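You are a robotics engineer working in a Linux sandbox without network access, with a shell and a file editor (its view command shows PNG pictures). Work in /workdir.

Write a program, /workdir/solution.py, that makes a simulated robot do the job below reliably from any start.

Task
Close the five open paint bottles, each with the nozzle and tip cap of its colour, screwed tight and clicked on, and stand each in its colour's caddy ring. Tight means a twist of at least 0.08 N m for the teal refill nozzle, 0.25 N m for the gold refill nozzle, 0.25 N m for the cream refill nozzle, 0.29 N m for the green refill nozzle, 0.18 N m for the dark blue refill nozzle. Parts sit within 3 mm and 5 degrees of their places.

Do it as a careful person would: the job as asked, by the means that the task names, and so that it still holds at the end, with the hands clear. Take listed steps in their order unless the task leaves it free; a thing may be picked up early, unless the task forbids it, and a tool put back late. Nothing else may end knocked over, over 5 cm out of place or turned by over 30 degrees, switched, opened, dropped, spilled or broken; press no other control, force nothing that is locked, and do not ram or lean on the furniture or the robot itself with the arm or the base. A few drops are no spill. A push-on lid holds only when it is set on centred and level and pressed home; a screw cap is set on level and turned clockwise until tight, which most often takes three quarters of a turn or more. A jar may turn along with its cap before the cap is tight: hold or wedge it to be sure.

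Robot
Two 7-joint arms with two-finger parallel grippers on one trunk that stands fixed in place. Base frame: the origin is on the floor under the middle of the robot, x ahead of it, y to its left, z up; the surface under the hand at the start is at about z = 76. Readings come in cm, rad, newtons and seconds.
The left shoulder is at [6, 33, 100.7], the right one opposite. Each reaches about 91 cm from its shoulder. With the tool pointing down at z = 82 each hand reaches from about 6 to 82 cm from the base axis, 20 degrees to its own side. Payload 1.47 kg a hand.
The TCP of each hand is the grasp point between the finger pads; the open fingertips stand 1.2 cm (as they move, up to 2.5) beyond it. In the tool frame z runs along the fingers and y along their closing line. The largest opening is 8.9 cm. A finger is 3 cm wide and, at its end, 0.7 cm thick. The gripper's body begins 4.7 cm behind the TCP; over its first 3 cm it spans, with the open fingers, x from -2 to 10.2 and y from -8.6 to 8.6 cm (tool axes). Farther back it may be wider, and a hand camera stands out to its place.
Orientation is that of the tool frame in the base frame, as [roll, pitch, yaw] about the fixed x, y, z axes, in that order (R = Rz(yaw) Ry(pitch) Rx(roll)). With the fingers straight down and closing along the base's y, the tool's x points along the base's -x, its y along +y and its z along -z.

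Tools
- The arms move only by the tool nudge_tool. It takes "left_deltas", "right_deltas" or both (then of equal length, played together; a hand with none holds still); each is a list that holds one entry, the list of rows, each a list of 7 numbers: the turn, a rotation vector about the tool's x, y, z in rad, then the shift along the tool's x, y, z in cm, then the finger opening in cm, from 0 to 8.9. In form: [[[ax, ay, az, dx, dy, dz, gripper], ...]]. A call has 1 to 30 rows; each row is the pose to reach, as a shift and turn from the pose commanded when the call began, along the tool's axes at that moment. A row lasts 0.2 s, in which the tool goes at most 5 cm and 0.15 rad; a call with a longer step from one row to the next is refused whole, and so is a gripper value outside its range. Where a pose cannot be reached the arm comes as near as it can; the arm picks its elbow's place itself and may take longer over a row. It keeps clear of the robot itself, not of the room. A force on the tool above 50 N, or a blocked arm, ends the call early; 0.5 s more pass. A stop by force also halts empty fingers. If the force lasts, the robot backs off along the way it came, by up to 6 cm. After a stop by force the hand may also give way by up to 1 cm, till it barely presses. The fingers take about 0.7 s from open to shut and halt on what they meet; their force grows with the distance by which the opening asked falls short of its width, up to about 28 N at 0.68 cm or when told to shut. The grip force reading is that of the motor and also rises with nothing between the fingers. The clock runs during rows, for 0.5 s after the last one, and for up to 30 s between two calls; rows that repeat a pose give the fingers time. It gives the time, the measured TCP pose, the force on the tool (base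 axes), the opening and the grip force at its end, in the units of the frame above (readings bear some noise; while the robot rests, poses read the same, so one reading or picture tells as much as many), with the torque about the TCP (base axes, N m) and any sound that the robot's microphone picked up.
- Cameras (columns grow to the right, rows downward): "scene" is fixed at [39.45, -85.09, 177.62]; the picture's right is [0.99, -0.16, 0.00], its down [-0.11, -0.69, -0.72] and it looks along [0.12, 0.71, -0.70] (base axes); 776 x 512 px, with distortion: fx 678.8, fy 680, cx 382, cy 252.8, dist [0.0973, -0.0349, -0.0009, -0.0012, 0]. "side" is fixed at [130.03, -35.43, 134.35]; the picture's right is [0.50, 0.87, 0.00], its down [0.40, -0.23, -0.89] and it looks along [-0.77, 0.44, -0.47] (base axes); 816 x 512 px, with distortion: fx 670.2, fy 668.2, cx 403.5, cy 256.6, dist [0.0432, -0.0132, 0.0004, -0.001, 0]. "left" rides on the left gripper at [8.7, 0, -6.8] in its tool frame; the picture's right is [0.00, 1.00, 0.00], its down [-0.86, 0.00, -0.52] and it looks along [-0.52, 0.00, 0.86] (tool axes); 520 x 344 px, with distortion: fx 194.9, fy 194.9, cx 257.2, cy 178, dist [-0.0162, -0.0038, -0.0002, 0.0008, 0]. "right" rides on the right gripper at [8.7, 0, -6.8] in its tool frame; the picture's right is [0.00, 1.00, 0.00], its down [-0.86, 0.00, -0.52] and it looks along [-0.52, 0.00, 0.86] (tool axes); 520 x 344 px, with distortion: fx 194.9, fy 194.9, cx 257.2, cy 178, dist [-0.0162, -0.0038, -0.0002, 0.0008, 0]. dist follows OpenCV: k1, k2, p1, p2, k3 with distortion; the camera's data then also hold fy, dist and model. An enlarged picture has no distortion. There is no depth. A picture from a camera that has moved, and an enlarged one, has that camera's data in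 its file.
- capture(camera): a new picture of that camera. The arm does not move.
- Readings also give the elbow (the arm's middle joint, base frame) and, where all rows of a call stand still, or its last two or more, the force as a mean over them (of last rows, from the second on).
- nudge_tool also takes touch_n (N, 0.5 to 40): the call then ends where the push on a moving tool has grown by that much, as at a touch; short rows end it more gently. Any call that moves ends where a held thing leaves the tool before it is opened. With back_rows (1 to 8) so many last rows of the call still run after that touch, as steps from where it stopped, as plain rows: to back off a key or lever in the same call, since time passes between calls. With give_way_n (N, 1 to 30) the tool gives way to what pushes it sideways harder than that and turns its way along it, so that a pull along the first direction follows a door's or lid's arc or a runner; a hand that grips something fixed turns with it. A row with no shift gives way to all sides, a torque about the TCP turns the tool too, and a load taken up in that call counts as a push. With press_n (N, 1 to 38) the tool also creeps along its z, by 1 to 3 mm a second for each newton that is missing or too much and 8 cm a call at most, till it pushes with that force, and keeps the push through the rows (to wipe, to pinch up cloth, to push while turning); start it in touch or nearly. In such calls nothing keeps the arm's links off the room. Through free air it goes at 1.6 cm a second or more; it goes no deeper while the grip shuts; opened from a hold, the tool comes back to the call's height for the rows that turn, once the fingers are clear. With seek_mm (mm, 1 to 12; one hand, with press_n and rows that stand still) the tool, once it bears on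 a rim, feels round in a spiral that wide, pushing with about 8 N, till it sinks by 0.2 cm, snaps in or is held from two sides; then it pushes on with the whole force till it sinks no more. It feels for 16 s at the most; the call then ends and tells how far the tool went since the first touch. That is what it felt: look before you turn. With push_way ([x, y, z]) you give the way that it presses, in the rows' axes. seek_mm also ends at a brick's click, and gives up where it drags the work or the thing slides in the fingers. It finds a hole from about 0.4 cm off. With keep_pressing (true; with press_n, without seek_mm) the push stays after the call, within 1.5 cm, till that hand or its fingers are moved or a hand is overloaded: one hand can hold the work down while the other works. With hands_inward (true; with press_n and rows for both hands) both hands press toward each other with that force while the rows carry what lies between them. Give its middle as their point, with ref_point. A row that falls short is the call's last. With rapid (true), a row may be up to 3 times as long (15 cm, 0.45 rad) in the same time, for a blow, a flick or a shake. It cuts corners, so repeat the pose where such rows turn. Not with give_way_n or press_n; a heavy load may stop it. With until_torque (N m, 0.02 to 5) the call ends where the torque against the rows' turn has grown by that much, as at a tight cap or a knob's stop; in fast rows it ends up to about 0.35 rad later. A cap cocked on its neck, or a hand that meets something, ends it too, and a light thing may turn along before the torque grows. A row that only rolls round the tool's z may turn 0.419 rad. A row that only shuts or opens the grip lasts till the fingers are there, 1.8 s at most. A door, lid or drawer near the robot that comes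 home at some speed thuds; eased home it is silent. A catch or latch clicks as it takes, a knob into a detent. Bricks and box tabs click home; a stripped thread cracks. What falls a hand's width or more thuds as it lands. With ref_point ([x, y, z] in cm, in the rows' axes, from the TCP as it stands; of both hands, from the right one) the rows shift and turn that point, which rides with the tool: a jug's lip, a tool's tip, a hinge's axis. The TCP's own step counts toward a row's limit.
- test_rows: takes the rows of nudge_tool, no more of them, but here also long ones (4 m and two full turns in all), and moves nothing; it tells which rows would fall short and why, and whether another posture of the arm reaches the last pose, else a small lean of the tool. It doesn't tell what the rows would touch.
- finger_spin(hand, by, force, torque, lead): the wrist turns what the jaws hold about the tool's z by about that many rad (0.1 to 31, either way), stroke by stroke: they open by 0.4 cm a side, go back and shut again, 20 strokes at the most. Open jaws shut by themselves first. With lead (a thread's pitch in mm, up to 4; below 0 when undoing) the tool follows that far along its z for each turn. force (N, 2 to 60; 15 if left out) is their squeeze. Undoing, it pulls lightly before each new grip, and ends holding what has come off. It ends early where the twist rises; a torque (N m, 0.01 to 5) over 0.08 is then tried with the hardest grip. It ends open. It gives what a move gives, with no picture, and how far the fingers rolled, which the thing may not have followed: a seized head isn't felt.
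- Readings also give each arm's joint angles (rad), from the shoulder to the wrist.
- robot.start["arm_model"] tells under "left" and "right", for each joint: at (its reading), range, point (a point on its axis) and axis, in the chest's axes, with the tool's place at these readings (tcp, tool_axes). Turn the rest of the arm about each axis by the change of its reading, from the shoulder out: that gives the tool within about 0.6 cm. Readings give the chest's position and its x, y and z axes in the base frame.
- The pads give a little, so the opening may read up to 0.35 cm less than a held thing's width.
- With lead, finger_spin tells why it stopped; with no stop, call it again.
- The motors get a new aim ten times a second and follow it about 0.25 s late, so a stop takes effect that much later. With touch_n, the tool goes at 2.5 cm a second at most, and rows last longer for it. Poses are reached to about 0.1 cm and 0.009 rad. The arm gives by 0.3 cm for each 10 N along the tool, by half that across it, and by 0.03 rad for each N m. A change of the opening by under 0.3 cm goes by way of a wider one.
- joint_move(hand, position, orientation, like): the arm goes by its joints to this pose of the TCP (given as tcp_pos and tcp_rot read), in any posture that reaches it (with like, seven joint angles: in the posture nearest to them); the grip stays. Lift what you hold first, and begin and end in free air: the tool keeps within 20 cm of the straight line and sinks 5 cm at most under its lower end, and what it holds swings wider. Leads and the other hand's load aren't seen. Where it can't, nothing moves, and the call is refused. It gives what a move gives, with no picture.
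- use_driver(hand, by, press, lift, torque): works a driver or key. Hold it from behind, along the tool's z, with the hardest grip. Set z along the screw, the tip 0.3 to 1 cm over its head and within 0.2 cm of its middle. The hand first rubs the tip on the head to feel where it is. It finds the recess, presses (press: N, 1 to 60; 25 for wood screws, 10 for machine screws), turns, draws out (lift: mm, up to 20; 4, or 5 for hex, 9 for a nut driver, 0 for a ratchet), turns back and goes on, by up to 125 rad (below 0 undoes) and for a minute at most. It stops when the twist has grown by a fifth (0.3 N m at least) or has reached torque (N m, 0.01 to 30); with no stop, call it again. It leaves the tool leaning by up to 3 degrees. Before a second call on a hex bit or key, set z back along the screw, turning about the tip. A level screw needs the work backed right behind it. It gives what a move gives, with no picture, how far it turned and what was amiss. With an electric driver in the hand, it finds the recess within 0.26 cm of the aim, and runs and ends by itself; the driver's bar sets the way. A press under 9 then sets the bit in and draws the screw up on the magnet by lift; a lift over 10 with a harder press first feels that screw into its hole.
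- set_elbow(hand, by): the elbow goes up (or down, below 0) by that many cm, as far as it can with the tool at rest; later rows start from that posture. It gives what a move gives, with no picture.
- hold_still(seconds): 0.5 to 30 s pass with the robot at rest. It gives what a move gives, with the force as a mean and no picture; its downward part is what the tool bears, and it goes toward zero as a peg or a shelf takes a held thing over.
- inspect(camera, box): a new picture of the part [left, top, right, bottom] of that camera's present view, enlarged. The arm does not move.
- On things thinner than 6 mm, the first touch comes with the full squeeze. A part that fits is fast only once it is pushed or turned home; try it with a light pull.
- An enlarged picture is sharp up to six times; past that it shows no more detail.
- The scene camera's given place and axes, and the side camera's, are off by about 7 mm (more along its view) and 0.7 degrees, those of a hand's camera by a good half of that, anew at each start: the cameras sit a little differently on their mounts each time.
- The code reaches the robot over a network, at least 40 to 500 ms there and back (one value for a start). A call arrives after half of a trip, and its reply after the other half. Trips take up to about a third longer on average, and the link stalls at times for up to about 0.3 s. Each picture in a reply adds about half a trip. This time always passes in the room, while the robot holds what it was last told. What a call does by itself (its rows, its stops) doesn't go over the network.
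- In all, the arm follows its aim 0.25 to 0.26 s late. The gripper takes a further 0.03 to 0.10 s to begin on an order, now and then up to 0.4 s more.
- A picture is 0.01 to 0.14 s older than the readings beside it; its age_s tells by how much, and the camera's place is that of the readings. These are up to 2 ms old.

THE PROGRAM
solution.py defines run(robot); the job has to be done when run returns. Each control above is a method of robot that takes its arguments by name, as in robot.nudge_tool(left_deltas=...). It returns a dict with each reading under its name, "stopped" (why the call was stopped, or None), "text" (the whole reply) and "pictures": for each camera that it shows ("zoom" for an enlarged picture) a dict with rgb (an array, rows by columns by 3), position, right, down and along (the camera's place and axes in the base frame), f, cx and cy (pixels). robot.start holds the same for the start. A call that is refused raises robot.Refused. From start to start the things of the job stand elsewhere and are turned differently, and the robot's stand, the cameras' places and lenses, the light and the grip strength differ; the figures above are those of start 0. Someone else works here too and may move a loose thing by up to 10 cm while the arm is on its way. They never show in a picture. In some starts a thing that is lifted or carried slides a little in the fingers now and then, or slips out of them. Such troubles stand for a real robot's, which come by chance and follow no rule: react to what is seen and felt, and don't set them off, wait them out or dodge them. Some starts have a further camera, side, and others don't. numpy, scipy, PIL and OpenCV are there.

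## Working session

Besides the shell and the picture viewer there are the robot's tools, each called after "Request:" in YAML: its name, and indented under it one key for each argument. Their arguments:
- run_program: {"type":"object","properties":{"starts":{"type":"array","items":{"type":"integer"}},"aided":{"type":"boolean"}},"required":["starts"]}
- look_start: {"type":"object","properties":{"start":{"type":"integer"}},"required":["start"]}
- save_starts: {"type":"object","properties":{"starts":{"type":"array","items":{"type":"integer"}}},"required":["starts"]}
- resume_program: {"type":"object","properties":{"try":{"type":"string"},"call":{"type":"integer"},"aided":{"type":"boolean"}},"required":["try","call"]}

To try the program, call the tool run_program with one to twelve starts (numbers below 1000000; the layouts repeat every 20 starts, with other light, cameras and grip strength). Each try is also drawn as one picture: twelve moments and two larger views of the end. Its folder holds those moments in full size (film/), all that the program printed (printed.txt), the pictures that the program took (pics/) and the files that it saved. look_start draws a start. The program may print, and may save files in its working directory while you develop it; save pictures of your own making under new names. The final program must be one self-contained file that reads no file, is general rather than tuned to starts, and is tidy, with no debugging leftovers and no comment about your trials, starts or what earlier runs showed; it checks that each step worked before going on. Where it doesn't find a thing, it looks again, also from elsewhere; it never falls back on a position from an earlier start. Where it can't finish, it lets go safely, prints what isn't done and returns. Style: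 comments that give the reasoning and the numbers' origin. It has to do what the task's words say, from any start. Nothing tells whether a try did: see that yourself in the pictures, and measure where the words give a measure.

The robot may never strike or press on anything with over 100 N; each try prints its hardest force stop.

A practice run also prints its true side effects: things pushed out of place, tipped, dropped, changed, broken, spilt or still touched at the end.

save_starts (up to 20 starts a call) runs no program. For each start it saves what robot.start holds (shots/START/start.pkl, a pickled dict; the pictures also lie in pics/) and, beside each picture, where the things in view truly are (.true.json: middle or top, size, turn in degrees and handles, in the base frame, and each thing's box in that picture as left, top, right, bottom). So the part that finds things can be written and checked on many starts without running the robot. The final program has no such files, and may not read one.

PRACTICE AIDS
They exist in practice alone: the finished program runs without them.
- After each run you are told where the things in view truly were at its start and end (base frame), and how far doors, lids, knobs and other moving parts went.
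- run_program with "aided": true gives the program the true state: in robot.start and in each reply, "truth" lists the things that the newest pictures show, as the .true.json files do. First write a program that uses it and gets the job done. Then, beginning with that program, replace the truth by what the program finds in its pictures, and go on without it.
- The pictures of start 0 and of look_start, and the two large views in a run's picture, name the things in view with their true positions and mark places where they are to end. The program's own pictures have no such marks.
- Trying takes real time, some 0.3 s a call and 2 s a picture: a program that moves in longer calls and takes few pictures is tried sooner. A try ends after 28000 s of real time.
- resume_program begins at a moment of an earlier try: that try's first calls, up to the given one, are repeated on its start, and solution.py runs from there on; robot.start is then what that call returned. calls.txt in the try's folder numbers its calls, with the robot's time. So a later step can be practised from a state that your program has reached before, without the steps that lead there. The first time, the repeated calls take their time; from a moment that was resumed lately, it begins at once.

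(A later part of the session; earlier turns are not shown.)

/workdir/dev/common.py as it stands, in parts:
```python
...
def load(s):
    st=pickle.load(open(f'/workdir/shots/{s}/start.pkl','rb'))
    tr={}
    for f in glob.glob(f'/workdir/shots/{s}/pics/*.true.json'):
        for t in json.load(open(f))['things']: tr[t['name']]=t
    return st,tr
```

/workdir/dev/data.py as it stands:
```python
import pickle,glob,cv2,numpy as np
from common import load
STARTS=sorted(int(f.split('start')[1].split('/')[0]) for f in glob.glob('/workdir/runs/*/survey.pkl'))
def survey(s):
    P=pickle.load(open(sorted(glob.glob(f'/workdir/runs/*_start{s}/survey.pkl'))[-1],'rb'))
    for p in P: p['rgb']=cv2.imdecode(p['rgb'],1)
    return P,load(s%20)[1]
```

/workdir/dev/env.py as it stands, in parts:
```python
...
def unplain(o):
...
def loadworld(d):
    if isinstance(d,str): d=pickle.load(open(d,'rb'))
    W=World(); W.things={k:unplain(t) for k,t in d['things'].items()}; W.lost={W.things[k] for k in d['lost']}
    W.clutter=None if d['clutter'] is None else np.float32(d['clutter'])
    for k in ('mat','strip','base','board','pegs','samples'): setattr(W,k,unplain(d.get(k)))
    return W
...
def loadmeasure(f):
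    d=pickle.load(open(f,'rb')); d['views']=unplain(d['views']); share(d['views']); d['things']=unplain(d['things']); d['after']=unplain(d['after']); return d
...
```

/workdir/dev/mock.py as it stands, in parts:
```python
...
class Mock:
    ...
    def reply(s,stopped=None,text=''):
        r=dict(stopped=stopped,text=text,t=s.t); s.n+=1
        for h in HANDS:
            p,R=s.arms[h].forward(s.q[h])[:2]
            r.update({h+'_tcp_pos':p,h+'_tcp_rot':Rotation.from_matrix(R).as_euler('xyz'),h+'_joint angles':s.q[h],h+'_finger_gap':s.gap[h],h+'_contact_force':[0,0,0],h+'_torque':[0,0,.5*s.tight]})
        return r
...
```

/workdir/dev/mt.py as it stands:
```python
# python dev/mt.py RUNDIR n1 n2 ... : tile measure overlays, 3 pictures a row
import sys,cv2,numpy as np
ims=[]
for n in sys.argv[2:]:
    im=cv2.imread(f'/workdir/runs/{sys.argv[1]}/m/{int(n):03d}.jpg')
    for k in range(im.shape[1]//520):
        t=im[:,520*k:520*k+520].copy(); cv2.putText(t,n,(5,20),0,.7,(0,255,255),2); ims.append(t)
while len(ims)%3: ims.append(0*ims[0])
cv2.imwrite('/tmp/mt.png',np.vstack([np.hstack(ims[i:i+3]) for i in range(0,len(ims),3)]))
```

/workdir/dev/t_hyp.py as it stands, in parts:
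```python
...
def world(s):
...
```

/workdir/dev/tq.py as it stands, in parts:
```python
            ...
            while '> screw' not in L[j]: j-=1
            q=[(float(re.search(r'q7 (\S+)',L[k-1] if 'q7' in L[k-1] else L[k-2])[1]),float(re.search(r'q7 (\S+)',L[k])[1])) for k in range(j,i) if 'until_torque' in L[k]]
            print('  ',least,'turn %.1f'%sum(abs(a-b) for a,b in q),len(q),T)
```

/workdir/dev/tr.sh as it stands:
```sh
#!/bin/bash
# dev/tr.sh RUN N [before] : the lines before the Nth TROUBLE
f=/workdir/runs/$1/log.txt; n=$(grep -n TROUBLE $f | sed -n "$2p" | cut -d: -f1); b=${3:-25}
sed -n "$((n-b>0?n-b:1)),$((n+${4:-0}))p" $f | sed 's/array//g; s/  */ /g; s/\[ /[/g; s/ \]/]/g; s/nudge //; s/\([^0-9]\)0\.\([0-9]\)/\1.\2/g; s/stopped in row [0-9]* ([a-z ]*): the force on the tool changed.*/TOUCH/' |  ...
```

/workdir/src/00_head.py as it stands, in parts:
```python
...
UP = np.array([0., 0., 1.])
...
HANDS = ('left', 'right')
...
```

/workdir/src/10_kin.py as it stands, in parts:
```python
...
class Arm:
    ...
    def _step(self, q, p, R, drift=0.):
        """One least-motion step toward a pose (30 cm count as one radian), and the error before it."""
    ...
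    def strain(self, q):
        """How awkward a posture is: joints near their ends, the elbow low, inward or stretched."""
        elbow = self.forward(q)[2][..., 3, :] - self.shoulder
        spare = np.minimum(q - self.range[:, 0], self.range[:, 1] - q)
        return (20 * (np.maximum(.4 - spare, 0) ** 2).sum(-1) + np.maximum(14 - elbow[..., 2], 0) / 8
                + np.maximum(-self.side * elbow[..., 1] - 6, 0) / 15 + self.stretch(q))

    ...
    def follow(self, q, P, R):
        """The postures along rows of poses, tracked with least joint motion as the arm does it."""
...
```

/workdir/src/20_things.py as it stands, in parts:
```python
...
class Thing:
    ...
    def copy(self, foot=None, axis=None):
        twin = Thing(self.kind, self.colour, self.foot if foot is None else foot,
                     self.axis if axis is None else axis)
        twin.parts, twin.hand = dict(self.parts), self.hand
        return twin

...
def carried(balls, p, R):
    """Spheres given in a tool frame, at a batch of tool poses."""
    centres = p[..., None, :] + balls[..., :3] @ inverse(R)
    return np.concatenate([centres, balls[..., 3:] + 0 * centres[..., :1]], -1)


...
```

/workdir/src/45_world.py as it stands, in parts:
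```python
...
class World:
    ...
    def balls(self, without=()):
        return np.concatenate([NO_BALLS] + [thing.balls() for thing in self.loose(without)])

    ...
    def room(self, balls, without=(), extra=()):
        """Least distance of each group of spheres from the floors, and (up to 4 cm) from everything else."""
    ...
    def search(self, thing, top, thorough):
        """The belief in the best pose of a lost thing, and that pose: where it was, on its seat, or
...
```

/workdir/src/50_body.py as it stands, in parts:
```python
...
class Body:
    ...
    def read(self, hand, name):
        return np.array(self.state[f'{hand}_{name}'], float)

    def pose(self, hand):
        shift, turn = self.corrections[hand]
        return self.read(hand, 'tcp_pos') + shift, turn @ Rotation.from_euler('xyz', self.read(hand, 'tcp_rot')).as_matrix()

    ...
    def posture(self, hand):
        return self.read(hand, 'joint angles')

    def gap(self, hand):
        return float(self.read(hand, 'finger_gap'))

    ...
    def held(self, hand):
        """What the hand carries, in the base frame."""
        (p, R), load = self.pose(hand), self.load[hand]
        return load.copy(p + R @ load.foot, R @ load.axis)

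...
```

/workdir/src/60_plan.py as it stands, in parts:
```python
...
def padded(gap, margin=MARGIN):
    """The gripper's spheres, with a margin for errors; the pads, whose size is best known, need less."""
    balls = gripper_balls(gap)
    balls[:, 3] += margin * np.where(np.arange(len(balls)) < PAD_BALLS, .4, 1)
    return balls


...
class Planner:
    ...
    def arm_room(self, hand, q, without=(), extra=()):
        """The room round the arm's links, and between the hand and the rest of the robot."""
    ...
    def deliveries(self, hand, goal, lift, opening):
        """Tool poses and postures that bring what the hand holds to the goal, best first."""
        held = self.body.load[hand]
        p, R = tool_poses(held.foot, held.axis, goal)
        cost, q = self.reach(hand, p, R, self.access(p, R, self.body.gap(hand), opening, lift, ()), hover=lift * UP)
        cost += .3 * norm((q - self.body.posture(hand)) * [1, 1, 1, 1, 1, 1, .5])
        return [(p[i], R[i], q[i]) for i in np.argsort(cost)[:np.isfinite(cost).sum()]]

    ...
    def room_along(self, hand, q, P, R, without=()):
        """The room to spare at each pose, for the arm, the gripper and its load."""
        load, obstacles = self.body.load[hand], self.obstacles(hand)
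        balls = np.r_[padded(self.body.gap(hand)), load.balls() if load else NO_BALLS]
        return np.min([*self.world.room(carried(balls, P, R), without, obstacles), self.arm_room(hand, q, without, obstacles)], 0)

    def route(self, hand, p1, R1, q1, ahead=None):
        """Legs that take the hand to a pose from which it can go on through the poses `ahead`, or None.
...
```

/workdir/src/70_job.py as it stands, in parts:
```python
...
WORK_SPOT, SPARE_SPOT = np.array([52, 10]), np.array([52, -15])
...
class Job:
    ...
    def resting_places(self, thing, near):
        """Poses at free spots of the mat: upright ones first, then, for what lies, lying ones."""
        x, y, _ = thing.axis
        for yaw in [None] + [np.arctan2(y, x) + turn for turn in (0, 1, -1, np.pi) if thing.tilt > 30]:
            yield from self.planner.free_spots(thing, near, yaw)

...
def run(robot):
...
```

```bash
cd /workdir; cat dev/env.py; cat dev/mock.py | head -120
```

```text
import sys,glob,time; sys.path.insert(0,'/workdir/dev')
from data import *; from tile import tile
for _f in sorted(glob.glob('/workdir/src/*.py')): exec(compile(open(_f).read(),_f,'exec'))
np.set_printoptions(precision=2,suppress=True,linewidth=170)
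COL=['teal','gold','cream','green','dark blue']
TN={'bottle':' refill bottle','nozzle':' refill nozzle','cap':' tip cap'}
def mkviews(s,zoom=True):
    P,tr=survey(s); st=load(s%20)[0]; arms={h:Arm(st,h) for h in HANDS}; mounts={h:PoseError([.4,.4,.6],.007) for h in HANDS}; V=[]; ST={}; WL=[]
    for p in P:
        if zoom is not None and p['zoom']!=zoom: continue
        r=p['state']; tools={h:(np.array(r[h+'_tcp_pos']),Rotation.from_euler('xyz',r[h+'_tcp_rot']).as_matrix()) for h in HANDS}
        body=np.concatenate([np.r_[carried(gripper_balls(r[h+'_finger_gap']),*tools[h]),arm_balls(arms[h],r[h+'_joint angles'])] for h in HANDS])
        V.append(View(p,p['hand'],8.9,mounts[p['hand']],ST.setdefault(tuple(p['position']),PoseError([.06]*3,.0012)),tools,body,[],WL)); V[-1].zoom=p['zoom']
    return V,mounts,tr
def draw(view,things,z=3,crop=None,others=np.zeros((0,4)),balls=False):
    im=cv2.resize(view.rgb,None,fx=z,fy=z,interpolation=cv2.INTER_CUBIC); eye=view.camera()[0]
    if balls:
        for b in view.body:
            d=(b[:3]-eye)@view.camera()[1][:,2]
            if d>b[3]+.5:
                uv=(view.pixels(b[:3])+.5)*z
                if np.abs(uv).max()<5000: cv2.circle(im,tuple(np.int32(uv).tolist()),int(b[3]*view.f/d*z),(0,255,255),1)
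    for t in things:
        t=view.place(t)[0]; X,a,b=t.contour(eye); ok=view.shows(X+.05*a,others)
        for x,o,bb in zip((view.pixels(X)+.5)*z,ok,b):
            if np.abs(x).max()<5000: cv2.circle(im,tuple(np.int32(x).tolist()),1,((255,0,255) if bb else (255,0,0)) if o else (0,0,255),-1)
    if crop:
        t=view.place(things[0])[0]; c=(view.pixels(t.middle)+.5)*z
        im=cv2.getRectSubPix(im,(crop,crop),tuple(map(float,c)))
    return im
def truething(tr,c,k):
    t=tr[c+TN[k]]; return Thing(k,c,np.array(t['centre'])-UP*SHAPES[k].height/2),t['tilt']
def unplain(o):
    if isinstance(o,list): return [unplain(a) for a in o]
    if isinstance(o,dict) and '_c' in o:
        c=globals()[o['_c']]; x=c.__new__(c); x.__dict__.update({k:unplain(v) for k,v in o.items() if k!='_c'})
        if c is Thing: x.shape=SHAPES[x.kind]
        if c is View: x.gap=getattr(x,'gap',8.9); x.rgb=cv2.imdecode(x.rgb,1); x.pads=getattr(x,'pads',[])
        if c is Box: x.doubt=getattr(x,'doubt',.25)
        return x
    return o
def share(views):
    """restore the sharing of mounts and stances"""
    M={};S={}
    for v in views: v.mount=M.setdefault(v.hand,v.mount); v.stance=S.setdefault(tuple(v.origin),v.stance)
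    return M
def loadworld(d):
    if isinstance(d,str): d=pickle.load(open(d,'rb'))
    W=World(); W.things={k:unplain(t) for k,t in d['things'].items()}; W.lost={W.things[k] for k in d['lost']}
    W.clutter=None if d['clutter'] is None else np.float32(d['clutter'])
    for k in ('mat','strip','base','board','pegs','samples'): setattr(W,k,unplain(d.get(k)))
    return W
def loadsurvey(f):
    d=pickle.load(open(f,'rb')); V=unplain(d['views']); T=unplain(d['triples']); E=Eyes.__new__(Eyes); E.world=loadworld(d['world']); E.mounts=share(V+sum(T,[])); return E,V,T,d['truth']
def terr(t,tr):
    T=tr.get(t.colour+TN.get(t.kind,'?')); return f"err {t.middle-T['centre']} tilt {t.tilt:.1f}/{T['tilt']}" if T else ''
def loadmeasure(f):
    d=pickle.load(open(f,'rb')); d['views']=unplain(d['views']); share(d['views']); d['things']=unplain(d['things']); d['after']=unplain(d['after']); return d
def afterworld(run,n):
    """eyes/world/views as they stood after survey n"""
    E,V,T,tr=loadsurvey(f'/workdir/runs/{run}/survey{n}.pkl'); d=pickle.load(open(f'/workdir/runs/{run}/world{n}.pkl','rb')); E.world=W=loadworld(d)
    for h,m in zip(HANDS,d['mounts']): E.mounts[h].value=m
    for v in V: v.walls=W.walls+W.floors
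    return E,W,V,T,tr
def crops(V,c,things=(),n=8,z=5,size=(380,300),per=4,others=NO_BALLS):
    ims=[]
    for v in V[:n]:
        im=draw(v,things,z,others=others); ims.append(cv2.getRectSubPix(im,size,tuple(map(float,(v.pixels(np.array(c,float))+.5)*z))))
    while len(ims)%per: ims.append(0*ims[0])
    return np.vstack([np.hstack(ims[i:i+per]) for i in range(0,len(ims),per)])[...,::-1]
# kinematic mock of the robot: checks planning and job logic with true positions
exec(open('/workdir/dev/env.py').read())
import os,traceback,warnings; warnings.simplefilter('ignore')
class Refused(Exception): pass
class Mock:
    Refused=Refused
    def __init__(s,layout):
        s.start,s.tr=load(layout); s.arms={h:Arm(s.start,h) for h in HANDS}
        s.q={h:np.array(s.start[h+'_joint angles']) for h in HANDS}; s.gap=dict.fromkeys(HANDS,8.9); s.t=0; s.n=0; s.turned=0; s.tight=False; s.minroom=9
    def reply(s,stopped=None,text=''):
        r=dict(stopped=stopped,text=text,t=s.t); s.n+=1
        for h in HANDS:
            p,R=s.arms[h].forward(s.q[h])[:2]
            r.update({h+'_tcp_pos':p,h+'_tcp_rot':Rotation.from_matrix(R).as_euler('xyz'),h+'_joint angles':s.q[h],h+'_finger_gap':s.gap[h],h+'_contact_force':[0,0,0],h+'_torque':[0,0,.5*s.tight]})
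        return r
    def joint_move(s,hand,position,orientation,like):
        q,ok=s.arms[hand].follow(np.array(like),np.array([position]),Rotation.from_euler('xyz',orientation).as_matrix()[None])
        if not ok: raise Refused('unreachable')
        s.q[hand]=q[0]; s.t+=3; s.swings=getattr(s,'swings',0)+bool(s.job.body.load[hand]); return s.reply()
    def nudge_tool(s,left_deltas=None,right_deltas=None,touch_n=None,press_n=None,until_torque=None):
        h='left' if left_deltas else 'right'; rows=np.array((left_deltas or right_deltas)[0]); arm=s.arms[h]; job=s.job
        assert len(rows)<=30 and 0<=rows[0,6]<=8.9
        d=np.diff(np.r_[np.zeros((1,7)),rows],axis=0); Rs=np.r_[np.eye(3)[None],rotation(rows[:,:3])]; a=norm(rotvec(inverse(Rs[:-1])@Rs[1:]))
        assert norm(d[:,3:6]).max()<=5 and a.max()<=(.419 if not rows[:,[0,1,3,4,5]].any() else .15),(norm(d[:,3:6]).max(),a.max())
        p,R=arm.forward(s.q[h])[:2]; s.t+=.5+.2*len(rows)
        if rows[0,6]>0: s.gap[h]=rows[0,6]; s.tight=False
        elif not rows[:,:6].any():
            tip=p+R[:,2]*1.5; t=min(job.world.loose(),key=lambda t:t.distance(tip)); s.gap[h]={'bottle':4.25 if (tip-t.foot)@t.axis<10.8 else 2.45,'nozzle':2.45,'cap':1.22}[t.kind]
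        for row in rows:
            q,ok=arm.follow(s.q[h],(p+R@row[3:6])[None],(R@rotation(row[:3]))[None])
            if not ok: return s.reply(None,'out of reach')
            s.q[h]=q[0]; L=job.body.load[h]
            if touch_n and L and (R@row[3:6])[2]<0:
                pp,RR=arm.forward(s.q[h])[:2]; hd=L.copy(pp+RR@L.foot,RR@L.axis); seat=job.world.seat(L)
                z=seat[1].foot[2] if seat and norm((seat[1].foot-hd.foot)[:2])<1 else job.world.resting(L,hd.middle,None if hd.tilt<45 else 0.)[-1].foot[2]
                if hd.foot[2]<z+.05: return s.reply('touch','heard: snap')
            if until_torque and s.turned+row[2]>9: s.turned=0; s.tight=True; return s.reply('torque')
        if until_torque: s.turned+=rows[-1,2]
        return s.reply()
def setup(layout):
    m=Mock(layout); job=m.job=Job(m); W=job.world; tr=m.tr
    src=[s for s in STARTS if s%20==layout]
    d=pickle.load(open(f'/workdir/dev/worlds/{src[0] if src else 126}.pkl','rb'))
    c=tr['bottle caddy']; yaw=np.radians(c['yaw']); off=np.zeros(3); 
    for k,col in enumerate(COL): W.put(W.things['ring',col],Thing('ring',col,np.r_[c['centre'][:2],78]+(k-2)*6*heading(yaw)))
    W.set_base(); rng=np.random.default_rng(layout)
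    for kind in TN:
        for col in COL:
            T=tr[col+TN[kind]]; a=np.radians(T['tilt']); y=1.5 if kind=='bottle' and T['tilt']>45 else 0. if T['tilt']<45 else rng.uniform(0,6.28)
            ax=d['axes'][kind,col] if src else np.sin(a)*heading(y)+np.cos(a)*UP
            if not T['tilt']: ax=UP
            W.put(W.things[kind,col],Thing(kind,col,np.array(T['centre'])-ax*SHAPES[kind].height/2,ax))
    if src:
        W.mat,W.strip,W.board=[upright_box(*b) for b in d['boxes']]; W.set_samples(d['points']); W.set_clutter(d['points'])
        feet = W.strip.middle + np.outer(np.arange(-9, 10, 4.5), W.strip.axes[:, 0]); W.pegs = Balls(np.array([(*foot[:2], W.strip.top + h, .35) for foot in feet for h in (.35, 1.)]))
    return m,job
def mockrun(layout):
    m,job=setup(layout); job.surveys=1; t0=time.time()
    for h in HANDS: job.surveys=0; job.park(h); job.surveys=1
    job.survey=lambda:[job.park(h) for h in HANDS]; job.eyes.zoom=lambda*a:None; job.eyes.measure=lambda*a:None
    oc=job.clasp
    def clasp(gs,thing,*a):
        g=oc(gs,thing,*a); print('  %s:%s c%.1f lean%.0f dip%.0f h%.1f #%d @%s'%(str(thing)[:2]+thing.kind[0].upper()+'v'*hasattr(g,'turner'),g.hand[0],g.cost,np.degrees(np.arctan2(g.held.axis[0],-g.held.axis[2])),np.degrees(np.arccos(-g.R[2,2].clip(-1,1))),-g.held.foot@g.held.axis,gs.index(g),np.round(thing.foot[:2])),end='\n' if len(thing.parts)==3 else ''); return g
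    job.clasp=clasp; ow=job.watch
    def watch(*a):
        r=ow(*a)
        if not r: print(' NOWATCH',end='')
        return r
    job.watch=watch
    orec=job.recover
    def recover():
        e=sys.exc_info()[1]
        if e and os.environ.get('TB'): print('   TB',[f.name for f in traceback.extract_tb(e.__traceback__)])
        orec()
    job.recover=recover
    job.work(); print('layout',layout,'done',[job.done(c) for c in COL],'calls',m.n,'sim t %.0f'%m.t,'loaded swings',m.swings,'cpu %.0f'%(time.time()-t0),flush=True)
if __name__=='__main__':
    for l in map(int,sys.argv[1:]): mockrun(l)
```

```bash
cd /workdir; sed -n 590,593p runs/015_start318/calls.txt | cut -c1-300; ls runs/015_start318; f(){ sed -n "$2p" runs/$1/log.txt | grep -v "no way to carry\|> carry" | sed 's/array//g; s/  */ /g; s/\[ /[/g; s/ \]/]/g; s/nudge //; s/\([^0-9]\)0\.\([0-9]\)/\1.\2/g; s/stopped in row [0-9]* ([a-z ]*): the force on the tool changed.*/TOUCH/' | cut -c1-170; }; f 015_start301 795,900; echo =====; f 015_start303 235,305
```

```text
590 1316.0 s nudge_tool
591 1316.5 s inspect
592 1320.8 s nudge_tool
593 1321.3 s inspect
calls.txt
film
film.png
log.txt
m
pics
printed.txt
solution.py
survey1003.pkl
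survey1095.pkl
survey299.pkl
survey82.pkl
world1003.pkl
world1095.pkl
world299.pkl
world82.pkl
 green ring [63.07 -.97 78.] b 1.09 
 dark blue ring [63.09 -6.96 78.] b .56 
> do gold (2704)
 > shift gold bottle (2704)
 > take gold bottle (2705)
 > clasp gold bottle (2705)
 #616 t1151 l 18r [.27 .47 -1.01 36.49 14.27 25.94 6.88] -> [63.11 41.18 86.09] F [-.2, -.5, -.2] T -.01 g 6.89 q7 1.953 
 M64 gold bottle moved [0. -.13 -0.] turn 1.4 rate .60/1.0 err [.07 .11 .03] tilt 88.8/90 age 0
 #618 t1152 l 2r [0. .02 -0. -.45 .06 .96 6.88] -> [63.19 41.28 84.99] F [-.2, -.3, .9] T .01 g 6.89 q7 1.986 
 #619 t1156 l 13r [-0. 0. -0. -0. -0. 6.99 6.88] {'touch_n': 4} -> [64.01 44.7 79.1] F [.0, -.4, .1] T .03 g 6.89 q7 2.032 
 #620 t1158 l 1r [0. 0. 0. 0. 0. 0. 0.] -> [64.09 44.65 79.11] F [.1, -.4, .2] T .0 g 4.36 q7 2.044 
 grasp left cost 1.3 lean 120 dip 30 h 1.5
 #621 t1160 l 5r [0. 0. 0. .62 0. -1.03 0.] -> [63.96 44.72 80.19] F [.1, .0, .4] T .0 g 4.36 q7 2.025 
 > back_out left (2765)
 #622 t1162 l 5r [0. 0. 0. .8 -0. -2.89 0.] {'touch_n': 8} -> [63.86 43.95 83.17] F [-1.5, -.4, -.4] T -.01 g 4.36 q7 1.99 
 M65 gold bottle moved [-.04 .05 -.07] turn 1.3 rate .60/.9 err [.11 -.02 .03] tilt 87.6/90 age 0
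 grasp left cost 1.3 lean 120 dip 30 h 1.5
> recover (2772)
 > rescue right (2772)
 > rescue right (2772)
 > park right (2772)
 > rescue left (2772)
 > back_out left (2772)
 #624 t1165 l 5r [0. 0. 0. -2.4 -.01 -1.8 0.] {'touch_n': 8} -> [63.03 41.05 83.34] F [-.7, 1.5, -.4] T -.06 g 4.36 q7 2.032 
 M66 gold bottle moved [.01 0. -.01] turn .3 rate .60/.9 err [.08 -.01 .11] tilt 87.9/90 age 0
 #626 t1172 l 13r [-.5 -.03 .86 -7.3 -4.56 -5.07 0.] -> [56.65 33.4 84.] F [-.2, -.5, .0] T .0 g 4.36 q7 1.36 
 > set_down left gold bottle 6.16 (2801)
 M67 gold bottle moved [.01 -.04 .03] turn 1.1 rate .61/1.0 err [-.07 .03 .06] tilt 91.1/92 age 0
 #628 t1176 l 10r [0. .02 -.01 -1.64 .09 2.81 0.] {'touch_n': 4} -> [56.61 33.3 80.7] F [-.3, .3, .2] T .04 g 4.36 q7 1.653 
 #629 t1177 l 17r [0. 0. 0. -1.01 -.01 1.73 0.] {'touch_n': 2.5} -> [56.55 33.3 80.1] F [-.6, .2, -.4] T -.03 g 4.36 q7 1.691 TOUCH
 # off commanded [-.07 -.02 1.4]
 > let_go left 6.16 (2812)
 #630 t1178 l 1r [0. 0. 0. 0. 0. 0. 6.16] -> [56.67 33.31 80.1] F [.3, -.5, -1.0] T -.01 g 6.12 q7 1.688 
 > back_out left (2813)
 #631 t1181 l 7r [0. 0. 0. 0. -0. -4.5 6.16] {'touch_n': 8} -> [54.58 32.48 83.95] F [-.5, .1, -.8] T -.01 g 6.12 q7 1.468 
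 M68 gold bottle moved [.04 -.12 .02] turn .6 rate .61/1.0 err [.07 .05 -.04] tilt 89.4/90 age 0
 > rescue left (2819)
 > back_out left (2819)
 #633 t1183 l 3r [0. 0. 0. -0. -0. -1.5 6.16] {'touch_n': 8} -> [53.92 32.28 85.42] F [.7, -.3, .2] T -.01 g 6.12 q7 1.337 
 > park left (2821)
 #634 t1187 l 16r [-.01 -.53 .05 -7.37 -20.97 -35.27 6.16] -> [23.88 43.92 111.84] F [.0, -.9, .5] T .0 g 6.12 q7 -.117 
> do cream (2827)
 > fit_on cream nozzle (2827)
 > take cream nozzle (2828)
 > clasp cream nozzle (2828)
 #635 t1190 r 1r [0. 0. 0. 0. 0. 0. 4.26] -> [24.02 -43.97 111.98] F [-1.2, .6, .5] T -.01 g 4.28 q7 -.166 
 #636 t1194 joint r -> [39.75 -25.17 93.98] F [.0, -1.4, .8] T -.03 g 4.28 q7 2.546 
 #637 t1196 r 6r [0. 0. 0. -6.57 -3.19 9.54 4.26] -> [49.35 -23.14 87.25] F [-.1, .4, -.4] T .02 g 4.28 q7 2.473 
 # off commanded [-.09 -.22 -.1]
 M69 cream nozzle moved [-.16 .03 -.05] turn 1.1 rate .76/1.0 err [-.16 .05 -.01] tilt 109.8/111 age 0
 #639 t1197 r 2r [0. .01 .02 -.06 .05 .99 4.26] -> [49.56 -22.74 86.41] F [.5, -1.0, .0] T -.02 g 4.28 q7 2.524 
 #640 t1201 r 13r [-0. 0. 0. -.04 -.01 7.01 4.26] {'touch_n': 4} -> [51.77 -21.38 79.97] F [-1.4, .1, .7] T -.02 g 4.28 q7 2.44 
 #641 t1202 r 1r [0. 0. 0. 0. 0. 0. 0.] -> [51.83 -21.39 79.98] F [.0, .4, -.2] T -.02 g 2.47 q7 2.442 
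 grasp right cost 3.0 lean 90 dip 20 h .8
 #642 t1204 r 5r [0. 0. 0. -.41 .01 -1.13 0.] -> [51.69 -21.37 81.04] F [.6, -.2, -.7] T .01 g 2.47 q7 2.47 
 > back_out right (2851)
 #643 t1205 r 3r [0. 0. 0. -0. -0. -1.5 0.] {'touch_n': 8} -> [51.33 -21.58 82.52] F [-.2, .4, -.2] T -.02 g 2.47 q7 2.494 
 M70 cream nozzle moved [-0. .1 -.1] turn 1.3 rate .62/.8 err [-.19 .09 .04] tilt 109.1/111 age 0
 grasp right cost 3.0 lean 90 dip 20 h .8
> recover (2856)
 > rescue left (2856)
 > rescue left (2856)
 > park left (2856)
 > rescue right (2856)
 > back_out right (2856)
 #645 t1207 r 3r [0. 0. 0. -0. 0. -1.5 0.] {'touch_n': 8} -> [50.97 -21.85 83.89] F [.7, .5, -.7] T .0 g 2.47 q7 2.513 
 M71 cream nozzle moved [0. 0. 0.] turn .1 rate .62/.8 err [-.21 .01 0.] tilt 109.1/111 age 0
 #647 t1209 r 3r [.01 -.03 0. -1.85 -2.18 .63 0.] -> [53.8 -22.78 83.94] F [.1, .4, -.5] T -.01 g 2.47 q7 2.436 
 > set_down right cream nozzle 4.2700000000000005 (2864)
 M72 cream nozzle moved [0. -0. -0.] turn .0 rate .63/.8 err [-.17 .08 -.06] tilt 111.1/113 age 0
 #649 t1212 r 9r [0. -0. 0. 1.18 .07 2.88 0.] {'touch_n': 4} -> [53.79 -22.76 80.86] F [-.2, -.6, .9] T .0 g 2.47 q7 2.349 
 #650 t1214 r 17r [0. 0. 0. .74 .02 1.86 0.] {'touch_n': 2.5} -> [53.68 -22.75 79.97] F [-.6, .3, 1.1] T .02 g 2.47 q7 2.323 TOUCH
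 # off commanded [-.02 .01 1.14]
 > let_go right 4.2700000000000005 (2874)
 #651 t1215 r 1r [0. 0. 0. 0. 0. 0. 4.27] -> [53.68 -22.75 79.96] F [.2, -.1, .3] T .04 g 4.23 q7 2.323 
 > back_out right (2876)
=====
 # off commanded [.21 .08 .02]
 > make_room green bottle (1108)
 > shift cream nozzle (1120)
 > take cream nozzle (1123)
 > clasp cream nozzle (1123)
 #206 t396 l 1r [0. 0. 0. 0. 0. 0. 3.76] -> [24. 43.99 111.96] F [-.1, -.9, -.1] T .0 g 3.75 q7 -.112 
 #207 t403 l 26r [-.12 .68 .35 35.8 52.7 23.99 3.76] -> [73.53 4.03 87.87] F [.2, .9, .2] T .03 g 3.75 q7 1.18 
 #208 t404 l 2r [-0. 0. -0. -1.72 -.01 2.1 3.76] -> [73.5 3.92 85.19] F [-.3, -.1, 1.1] T .02 g 3.75 q7 1.244 
 M17 cream nozzle moved [-.09 -.01 -.01] turn 1.8 rate .24/.5 err [.07 .14 -.06] tilt 110.5/111 age 0
 #210 t406 l 2r [-.03 -0. .02 .05 -.23 .97 3.76] -> [74.16 4.22 84.46] F [.0, .1, .6] T .02 g 3.75 q7 1.215 
 #211 t410 l 13r [-0. -0. 0. .02 0. 7.01 3.76] {'touch_n': 4} -> [78.65 3.74 79.05] F [.3, .5, .3] T .01 g 3.75 q7 1.126 
 #212 t411 l 1r [0. 0. 0. 0. 0. 0. 0.] -> [78.63 3.74 79.01] F [.4, -.1, -.7] T .01 g 2.45 q7 1.126 
 grasp left cost 3.9 lean 150 dip 40 h -1.1
 #213 t412 l 3r [0. 0. 0. .38 .01 -.46 0.] -> [78.62 3.73 79.6] F [-.8, -.5, -.3] T -.02 g 2.45 q7 1.115 
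 > back_out left (1163)
 #214 t417 l 13r [0. 0. 0. 0. -0. -9. 0.] {'touch_n': 8} -> [72.96 4.35 86.61] F [.5, .6, -.5] T -.01 g 2.45 q7 1.187 
 M18 cream nozzle moved [.05 .01 -.06] turn .4 rate .84/.8 err [.1 .08 -.09] tilt 111.2/110 age 0
 grasp left cost 3.9 lean 150 dip 40 h -1.1
 > recover (1175)
 > rescue right (1175)
 > rescue right (1175)
 > park right (1175)
 > rescue left (1175)
 > back_out left (1175)
 #216 t420 l 3r [0. 0. 0. .01 -0. -1.5 0.] {'touch_n': 8} -> [72.02 4.49 87.7] F [-.3, -.3, -.6] T .02 g 2.45 q7 1.187 
 M19 cream nozzle moved [0. 0. -.01] turn .0 rate .84/.8 err [.06 .1 -.09] tilt 111.2/110 age 0
 #218 t423 l 8r [.01 -0. .01 -6.32 16.16 -5.27 0.] -> [62.16 -10.9 88.02] F [-.2, -1.3, .6] T -.02 g 2.38 q7 1.459 
 #219 t424 l 3r [0. 0. 0. -2.2 -.03 2.71 0.] -> [62.28 -10.76 84.38] F [.1, .3, -.1] T .01 g 2.38 q7 1.543 
 > set_down left cream nozzle 4.25 (1192)
 M20 cream nozzle moved [-0. .01 -.02] turn 2.5 rate .85/.8 err [.11 .14 -.11] tilt 113.3/112 age 0
 #221 t428 l 12r [0. .04 -0. -2.64 .01 3.1 0.] {'touch_n': 4} -> [62.21 -10.81 80.45] F [-.1, .1, .6] T .0 g 2.38 q7 1.712 
 #222 t431 l 17r [0. 0. 0. -1.33 0. 1.49 0.] {'touch_n': 2.5} -> [62.19 -10.79 79.67] F [-.5, -.5, .5] T -.03 g 2.38 q7 1.73 TOUCH
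```

```bash
cd /workdir; export OMP_NUM_THREADS=1 OPENBLAS_NUM_THREADS=1; cat > dev/state.py <<'E'
# exec: rebuild a Job (mock robot) at measure M of a run
exec(open('/workdir/dev/mock.py').read().split("if __name__")[0])
import re
def state(run,M):
    d=loadmeasure(f'/workdir/runs/{run}/m/{M:03d}.pkl'); n=d['n']
    ws=sorted(int(re.search(r'world(\d+)',f)[1]) for f in glob.glob(f'/workdir/runs/{run}/world*.pkl')); w=max(x for x in ws if x<=n)
    W=loadworld(f'/workdir/runs/{run}/world{w}.pkl'); layout=int(run.split('start')[1])%20
    for k in range(1,M+1):
        e=pickle.load(open(f'/workdir/runs/{run}/m/{k:03d}.pkl','rb'))
        if e['n']<w: continue
        for t in unplain(e['after']):
            if (t.kind,t.colour) in W.things:
                o=W.things[t.kind,t.colour]; o.foot,o.axis,o.hand,o.parts=t.foot,t.axis,t.hand,t.parts; o.gripped=t.copy()
                for kind in t.parts:
                    if kind!=t.kind: W.things.pop((kind,t.colour),None)
    m=Mock(layout); job=m.job=Job(m); job.world=job.eyes.world=job.planner.world=W; job.surveys=1
    L=open(f'/workdir/runs/{run}/log.txt').read().split('\n'); v=d['views'][0]
    for h in HANDS:
        last=[l for l in L if re.match(r'\s*#(\d+) t\d+ \w+ '+h[0],l) and int(re.match(r'\s*#(\d+)',l)[1])<=n][-1]
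        q7=float(re.search(r'q7 (\S+)',last)[1]); m.gap[h]=float(re.search(r' g (\S+)',last)[1])
        arm=m.arms[h]; rng=np.random.default_rng(0); q=rng.uniform(arm.range[:,0]*.6,arm.range[:,1]*.6,(3000,7)); q[:,3]=np.abs(q[:,3]); q[:,6]=q7
        p,R=v.tools[h]
        for _ in range(40): q,e=arm._step(q,p,R)
        c=np.where(e<.003,10*np.abs(q[:,6]-q7)+.1*arm.strain(q),99); m.q[h]=q[c.argmin()]
    job.body.state=m.reply(); job.body.commanded={h:job.body.pose(h) for h in HANDS}
    for t in W.things.values():
        if t.hand: job.body.load[t.hand]=t
    return m,job
E
cat > /tmp/t.py <<'E'
exec(open('/workdir/dev/state.py').read())
m,job=state('015_start318',62); P=job.planner; b=job.body; h='left'; print(m.q[h])
p,R=b.pose(h); q=b.posture(h)
for dz in (0,2,4,8,12,16,20):
    qq,ok=b.arms[h].follow(q,(p+dz*UP)[None],R[None]); load=b.load[h]
    print(dz,ok,qq,'room',P.room_along(h,qq,(p+dz*UP)[None],R[None]),'arm',P.arm_room(h,qq),job.world.room(carried(padded(4.25),p+dz*UP,R)),job.world.room(carried(load.balls(),p+dz*UP,R)))
for g in job.resting_places(b.held(h),WORK_SPOT):
    D=P.deliveries(h,g,2.5,6.88); print(g.foot,g.tilt,len(D),[P.route(h,pp+2.5*UP,RR,qq) is not None for pp,RR,qq in D[:3]])
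E
python /tmp/t.py
```

```text
[-0.3   0.68 -0.1   1.52  0.1   0.96 -2.  ]
0 True [[-0.3   0.68 -0.1   1.52  0.1   0.96 -2.  ]] room [1.63] arm [2.74] (np.float64(3.3450826879715407), np.float64(1.63203125)) (np.float64(2.4516057741494706), np.float64(1.6984374999999998))
2 True [[-0.3   0.65 -0.11  1.5   0.1   1.01 -2.  ]] room [1.27] arm [3.2] (np.float64(5.345082687971541), np.float64(2.05)) (np.float64(4.451605774149471), np.float64(1.2726562499999998))
4 True [[-0.3   0.63 -0.11  1.48  0.1   1.05 -1.99]] room [1.7] arm [3.2] (np.float64(7.345082687971541), np.float64(2.14765625)) (np.float64(6.451605774149471), np.float64(1.6984374999999998))
8 True [[-0.3   0.59 -0.11  1.43  0.09  1.14 -1.99]] room [1.21] arm [3.2] (np.float64(11.34508268797154), np.float64(4.0)) (np.float64(10.45160577414947), np.float64(1.212109375))
12 True [[-0.3   0.56 -0.12  1.36  0.09  1.24 -1.98]] room [0.29] arm [3.2] (np.float64(15.34508268797154), np.float64(4.0)) (np.float64(14.45160577414947), np.float64(0.28632812500000004))
16 True [[-0.3   0.55 -0.12  1.26  0.08  1.35 -1.98]] room [1.66] arm [3.2] (np.float64(19.34508268797154), np.float64(4.0)) (np.float64(18.45160577414947), np.float64(1.65546875))
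20 True [[-0.3   0.56 -0.12  1.13  0.08  1.47 -1.98]] room [3.2] arm [3.2] (np.float64(23.34508268797154), np.float64(4.0)) (np.float64(22.45160577414947), np.float64(3.79609375))
[52.   3.  76.8] 0.0 0 []
[42.  17.  76.8] 0.0 0 []
[51.  -7.  76.8] 0.0 0 []
[51.16 -8.07 78.94] 90.0 1 [False]
[ 51.16 -15.07  78.94] 90.0 2 [False, False]
[54.16  2.93 78.94] 90.0 2 [False, True]
[55.19  2.85 78.94] 90.0 3 [False, False, False]
[ 62.19 -16.15  78.94] 90.0 3 [False, False, False]
[54.19 13.85 78.94] 90.0 1 [False]
[41.97 13.59 78.94] 90.0 3 [False, False, False]
[ 50.97 -20.41  78.94] 90.0 2 [False, False]
[ 56.97 -18.41  78.94] 90.0 1 [False]
[50.84  4.07 78.94] 90.0 2 [False, False]
[50.84 -2.93 78.94] 90.0 2 [False, False]
[53.84 15.07 78.94] 90.0 0 []
```

```bash
cd /workdir; export OMP_NUM_THREADS=1; python dev/mt.py 015_start318 61 62 63 67; W=200 dev/tr.sh 015_start318 56 14 2 | grep -v "^ #"; grep -n "dark blue bottle is not" runs/015_start318/log.txt; sed -n '1370,1380p;1440,1450p' runs/015_start318/log.txt | cut -c1-170
```

```text
> survey (0)
 > park left (0)
1379: TROUBLE the dark blue bottle is not where it should be
1448: TROUBLE the dark blue bottle is not where it should be
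   #912 t2155 nudge r 21r [  0.31  -0.5    1.68 -21.69  -3.09 -10.52   6.88]  -> [ 23.96 -43.83 112.17] F [-0.2, 0.0, -1.0] T 0.01 g 6.83 q7 -0.099  
> review (3937)
 > watch left (3937)
  #913 t2162 nudge l 26r [-1.15 -0.92 -1.5  24.88 29.75 10.11  4.26]  -> [ 56.86  22.81 101.79] F [0.2, 0.9, -0.2] T 0.0 g 4.29 q7 0.878  
 M109 teal bottle moved [ 0.08  0.07 -0.11] turn 0.0 rate 0.53/0.6 err [-0.05  0.2  -0.01] tilt 0.0/0 age 0
 M110 gold bottle moved [ 0.08 -0.03 -0.03] turn 0.0 rate 0.50/0.7 err [-0.08  0.19 -0.  ] tilt 0.0/0 age 0
 M111 cream bottle moved [-0.    0.02 -0.07] turn 0.0 rate 0.46/0.7 err [-0.11  0.2   0.02] tilt 0.0/0 age 0
 M112 green bottle moved [-0.05  0.2   0.03] turn 0.0 rate 0.72/0.7 err [-0.22  0.25  0.02] tilt 0.0/0 age 0
 M113 dark blue bottle moved [0. 0. 0.] turn 0.0 rate 0.07/0.7 err [ 0.05 -0.01 -0.02] tilt 0.0/0 age 0
 TROUBLE the dark blue bottle is not where it should be
> recover (3948)
> review (4126)
 > watch left (4126)
  #1004 t2322 nudge l 26r [-1.15 -0.92 -1.5  24.91 29.78 10.14  4.26]  -> [ 56.63  22.88 101.82] F [-0.1, 0.0, 0.1] T 0.01 g 4.29 q7 0.874  
 M114 teal bottle moved [ 0.05 -0.09  0.05] turn 0.0 rate 0.50/0.6 err [-0.03  0.09  0.02] tilt 0.0/0 age 0
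 M115 gold bottle moved [-0.01 -0.13  0.05] turn 0.0 rate 0.50/0.7 err [-0.06  0.07  0.03] tilt 0.0/0 age 0
 M116 cream bottle moved [-0.11 -0.02  0.07] turn 0.0 rate 0.45/0.7 err [-0.09  0.06  0.05] tilt 0.0/0 age 0
 M117 green bottle moved [-0.16  0.09  0.07] turn 0.0 rate 0.71/0.7 err [-0.24  0.16  0.05] tilt 0.0/0 age 0
 M118 dark blue bottle moved [0. 0. 0.] turn 0.0 rate 0.06/0.7 err [ 0.    0.05 -0.02] tilt 0.0/0 age 0
 TROUBLE the dark blue bottle is not where it should be
> recover (4153)
 > rescue right (4153)
```

View /tmp/mt.png

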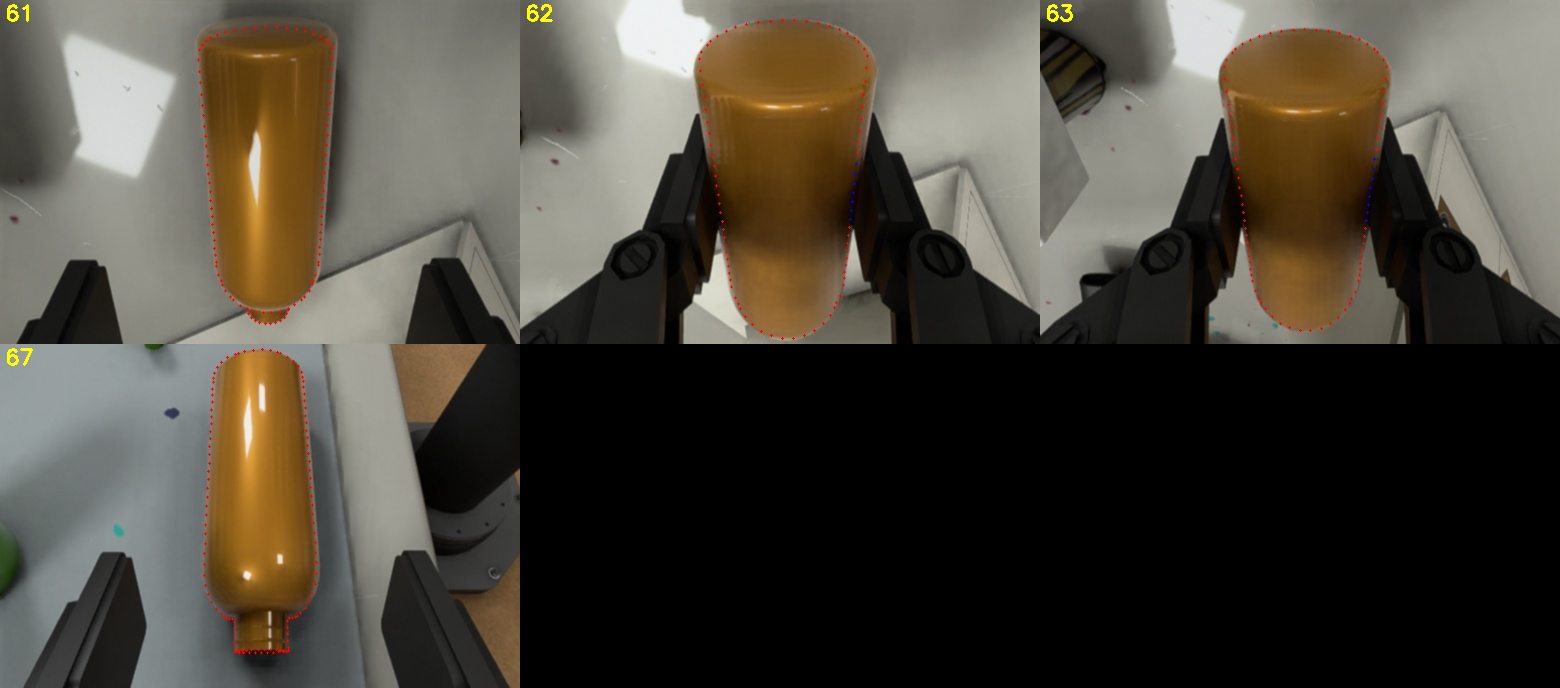

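```bash
cd /workdir; export OMP_NUM_THREADS=1; python dev/mt.py 015_start318 112 113 118; tail -3 runs/015_start318/printed.txt; sed -n '1500,1530p' runs/015_start318/log.txt | cut -c1-150
```

```text
dark blue: the dark blue bottle is not where it should be.
All five bottles are closed and in their rings.
calls 1103 real 4399 cpu 389
 LOCATE cpu 58 mounts [array([-0.04, -0.17,  0.43, -0.23, -0.25,  0.26]), array([ 0.07,  0.04,  0.65, -0.15,  0.08,  0.3 ])]
    teal bottle [63.51 22.45 78.  ] b 1.94 err [-0.09  0.15 -0.02] tilt 0.0/0 age 0
    gold bottle [63.62 16.55 78.  ] b 1.71 err [-0.08  0.15 -0.02] tilt 0.0/0 age 0
    cream bottle [63.89 10.44 78.  ] b 1.38 err [-0.01  0.04 -0.02] tilt 0.0/0 age 0
    green bottle [63.8   4.34 78.  ] b 1.73 err [-0.1   0.04 -0.02] tilt 0.0/0 age 0
    dark blue bottle [63.98 -1.59 78.  ] b 0.60 err [-0.02  0.01 -0.02] tilt 0.0/0 age 0
    teal ring [63.57 22.51 78.  ] b 0.82 
    gold ring [63.68 16.5  78.  ] b 0.86 
    cream ring [63.78 10.46 78.  ] b 0.83 
    green ring [63.92  4.46 78.  ] b 0.96 
    dark blue ring [64.06 -1.58 78.  ] b 0.50 
> review (4360)
 > watch left (4360)
  #1096 t2482 nudge l 26r [-0.89 -0.54 -1.9  22.29 32.86 14.49  4.26]  -> [55.05 19.03 97.51] F [-0.6, -0.1, -0.1] T -0.02 g 4.29 q7 1.356  
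 M119 teal bottle moved [-0.07  0.03  0.11] turn 0.0 rate 0.67/0.9 err [-0.16  0.18  0.09] tilt 0.0/0 age 0
 M120 gold bottle moved [ 0.   -0.03  0.09] turn 0.0 rate 0.57/0.9 err [-0.08  0.12  0.07] tilt 0.0/0 age 0
 M121 cream bottle moved [-0.15  0.08  0.12] turn 0.0 rate 0.53/0.9 err [-0.16  0.12  0.09] tilt 0.0/0 age 0
 M122 green bottle moved [-0.17  0.12  0.1 ] turn 0.0 rate 0.64/0.9 err [-0.26  0.16  0.07] tilt 0.0/0 age 0
 M123 dark blue bottle moved [-0.13  0.03  0.03] turn 0.0 rate 0.42/0.8 err [-0.14  0.04  0.  ] tilt 0.0/0 age 0
 > park left (4392)
  #1102 t2489 nudge l 5r [ 0.   -0.    0.    3.71 -4.95 -8.13  4.26]  -> [45.34 21.77 99.95] F [-0.1, -1.0, 0.2] T -0.01 g 4.29 q7 1.473  
  #1103 t2495 nudge l 26r [  0.89   0.54   1.9   10.52   0.48 -31.23   4.26]  -> [ 24.11  43.91 111.91] F [0.0, 0.0, 0.6] T 0.01 g 4.29 q7 -0.094  
> recover (4399)
 > rescue left (4399)
 > rescue left (4399)
 > park left (4399)
 > rescue right (4399)
 > rescue right (4399)
 > park right (4399)
```

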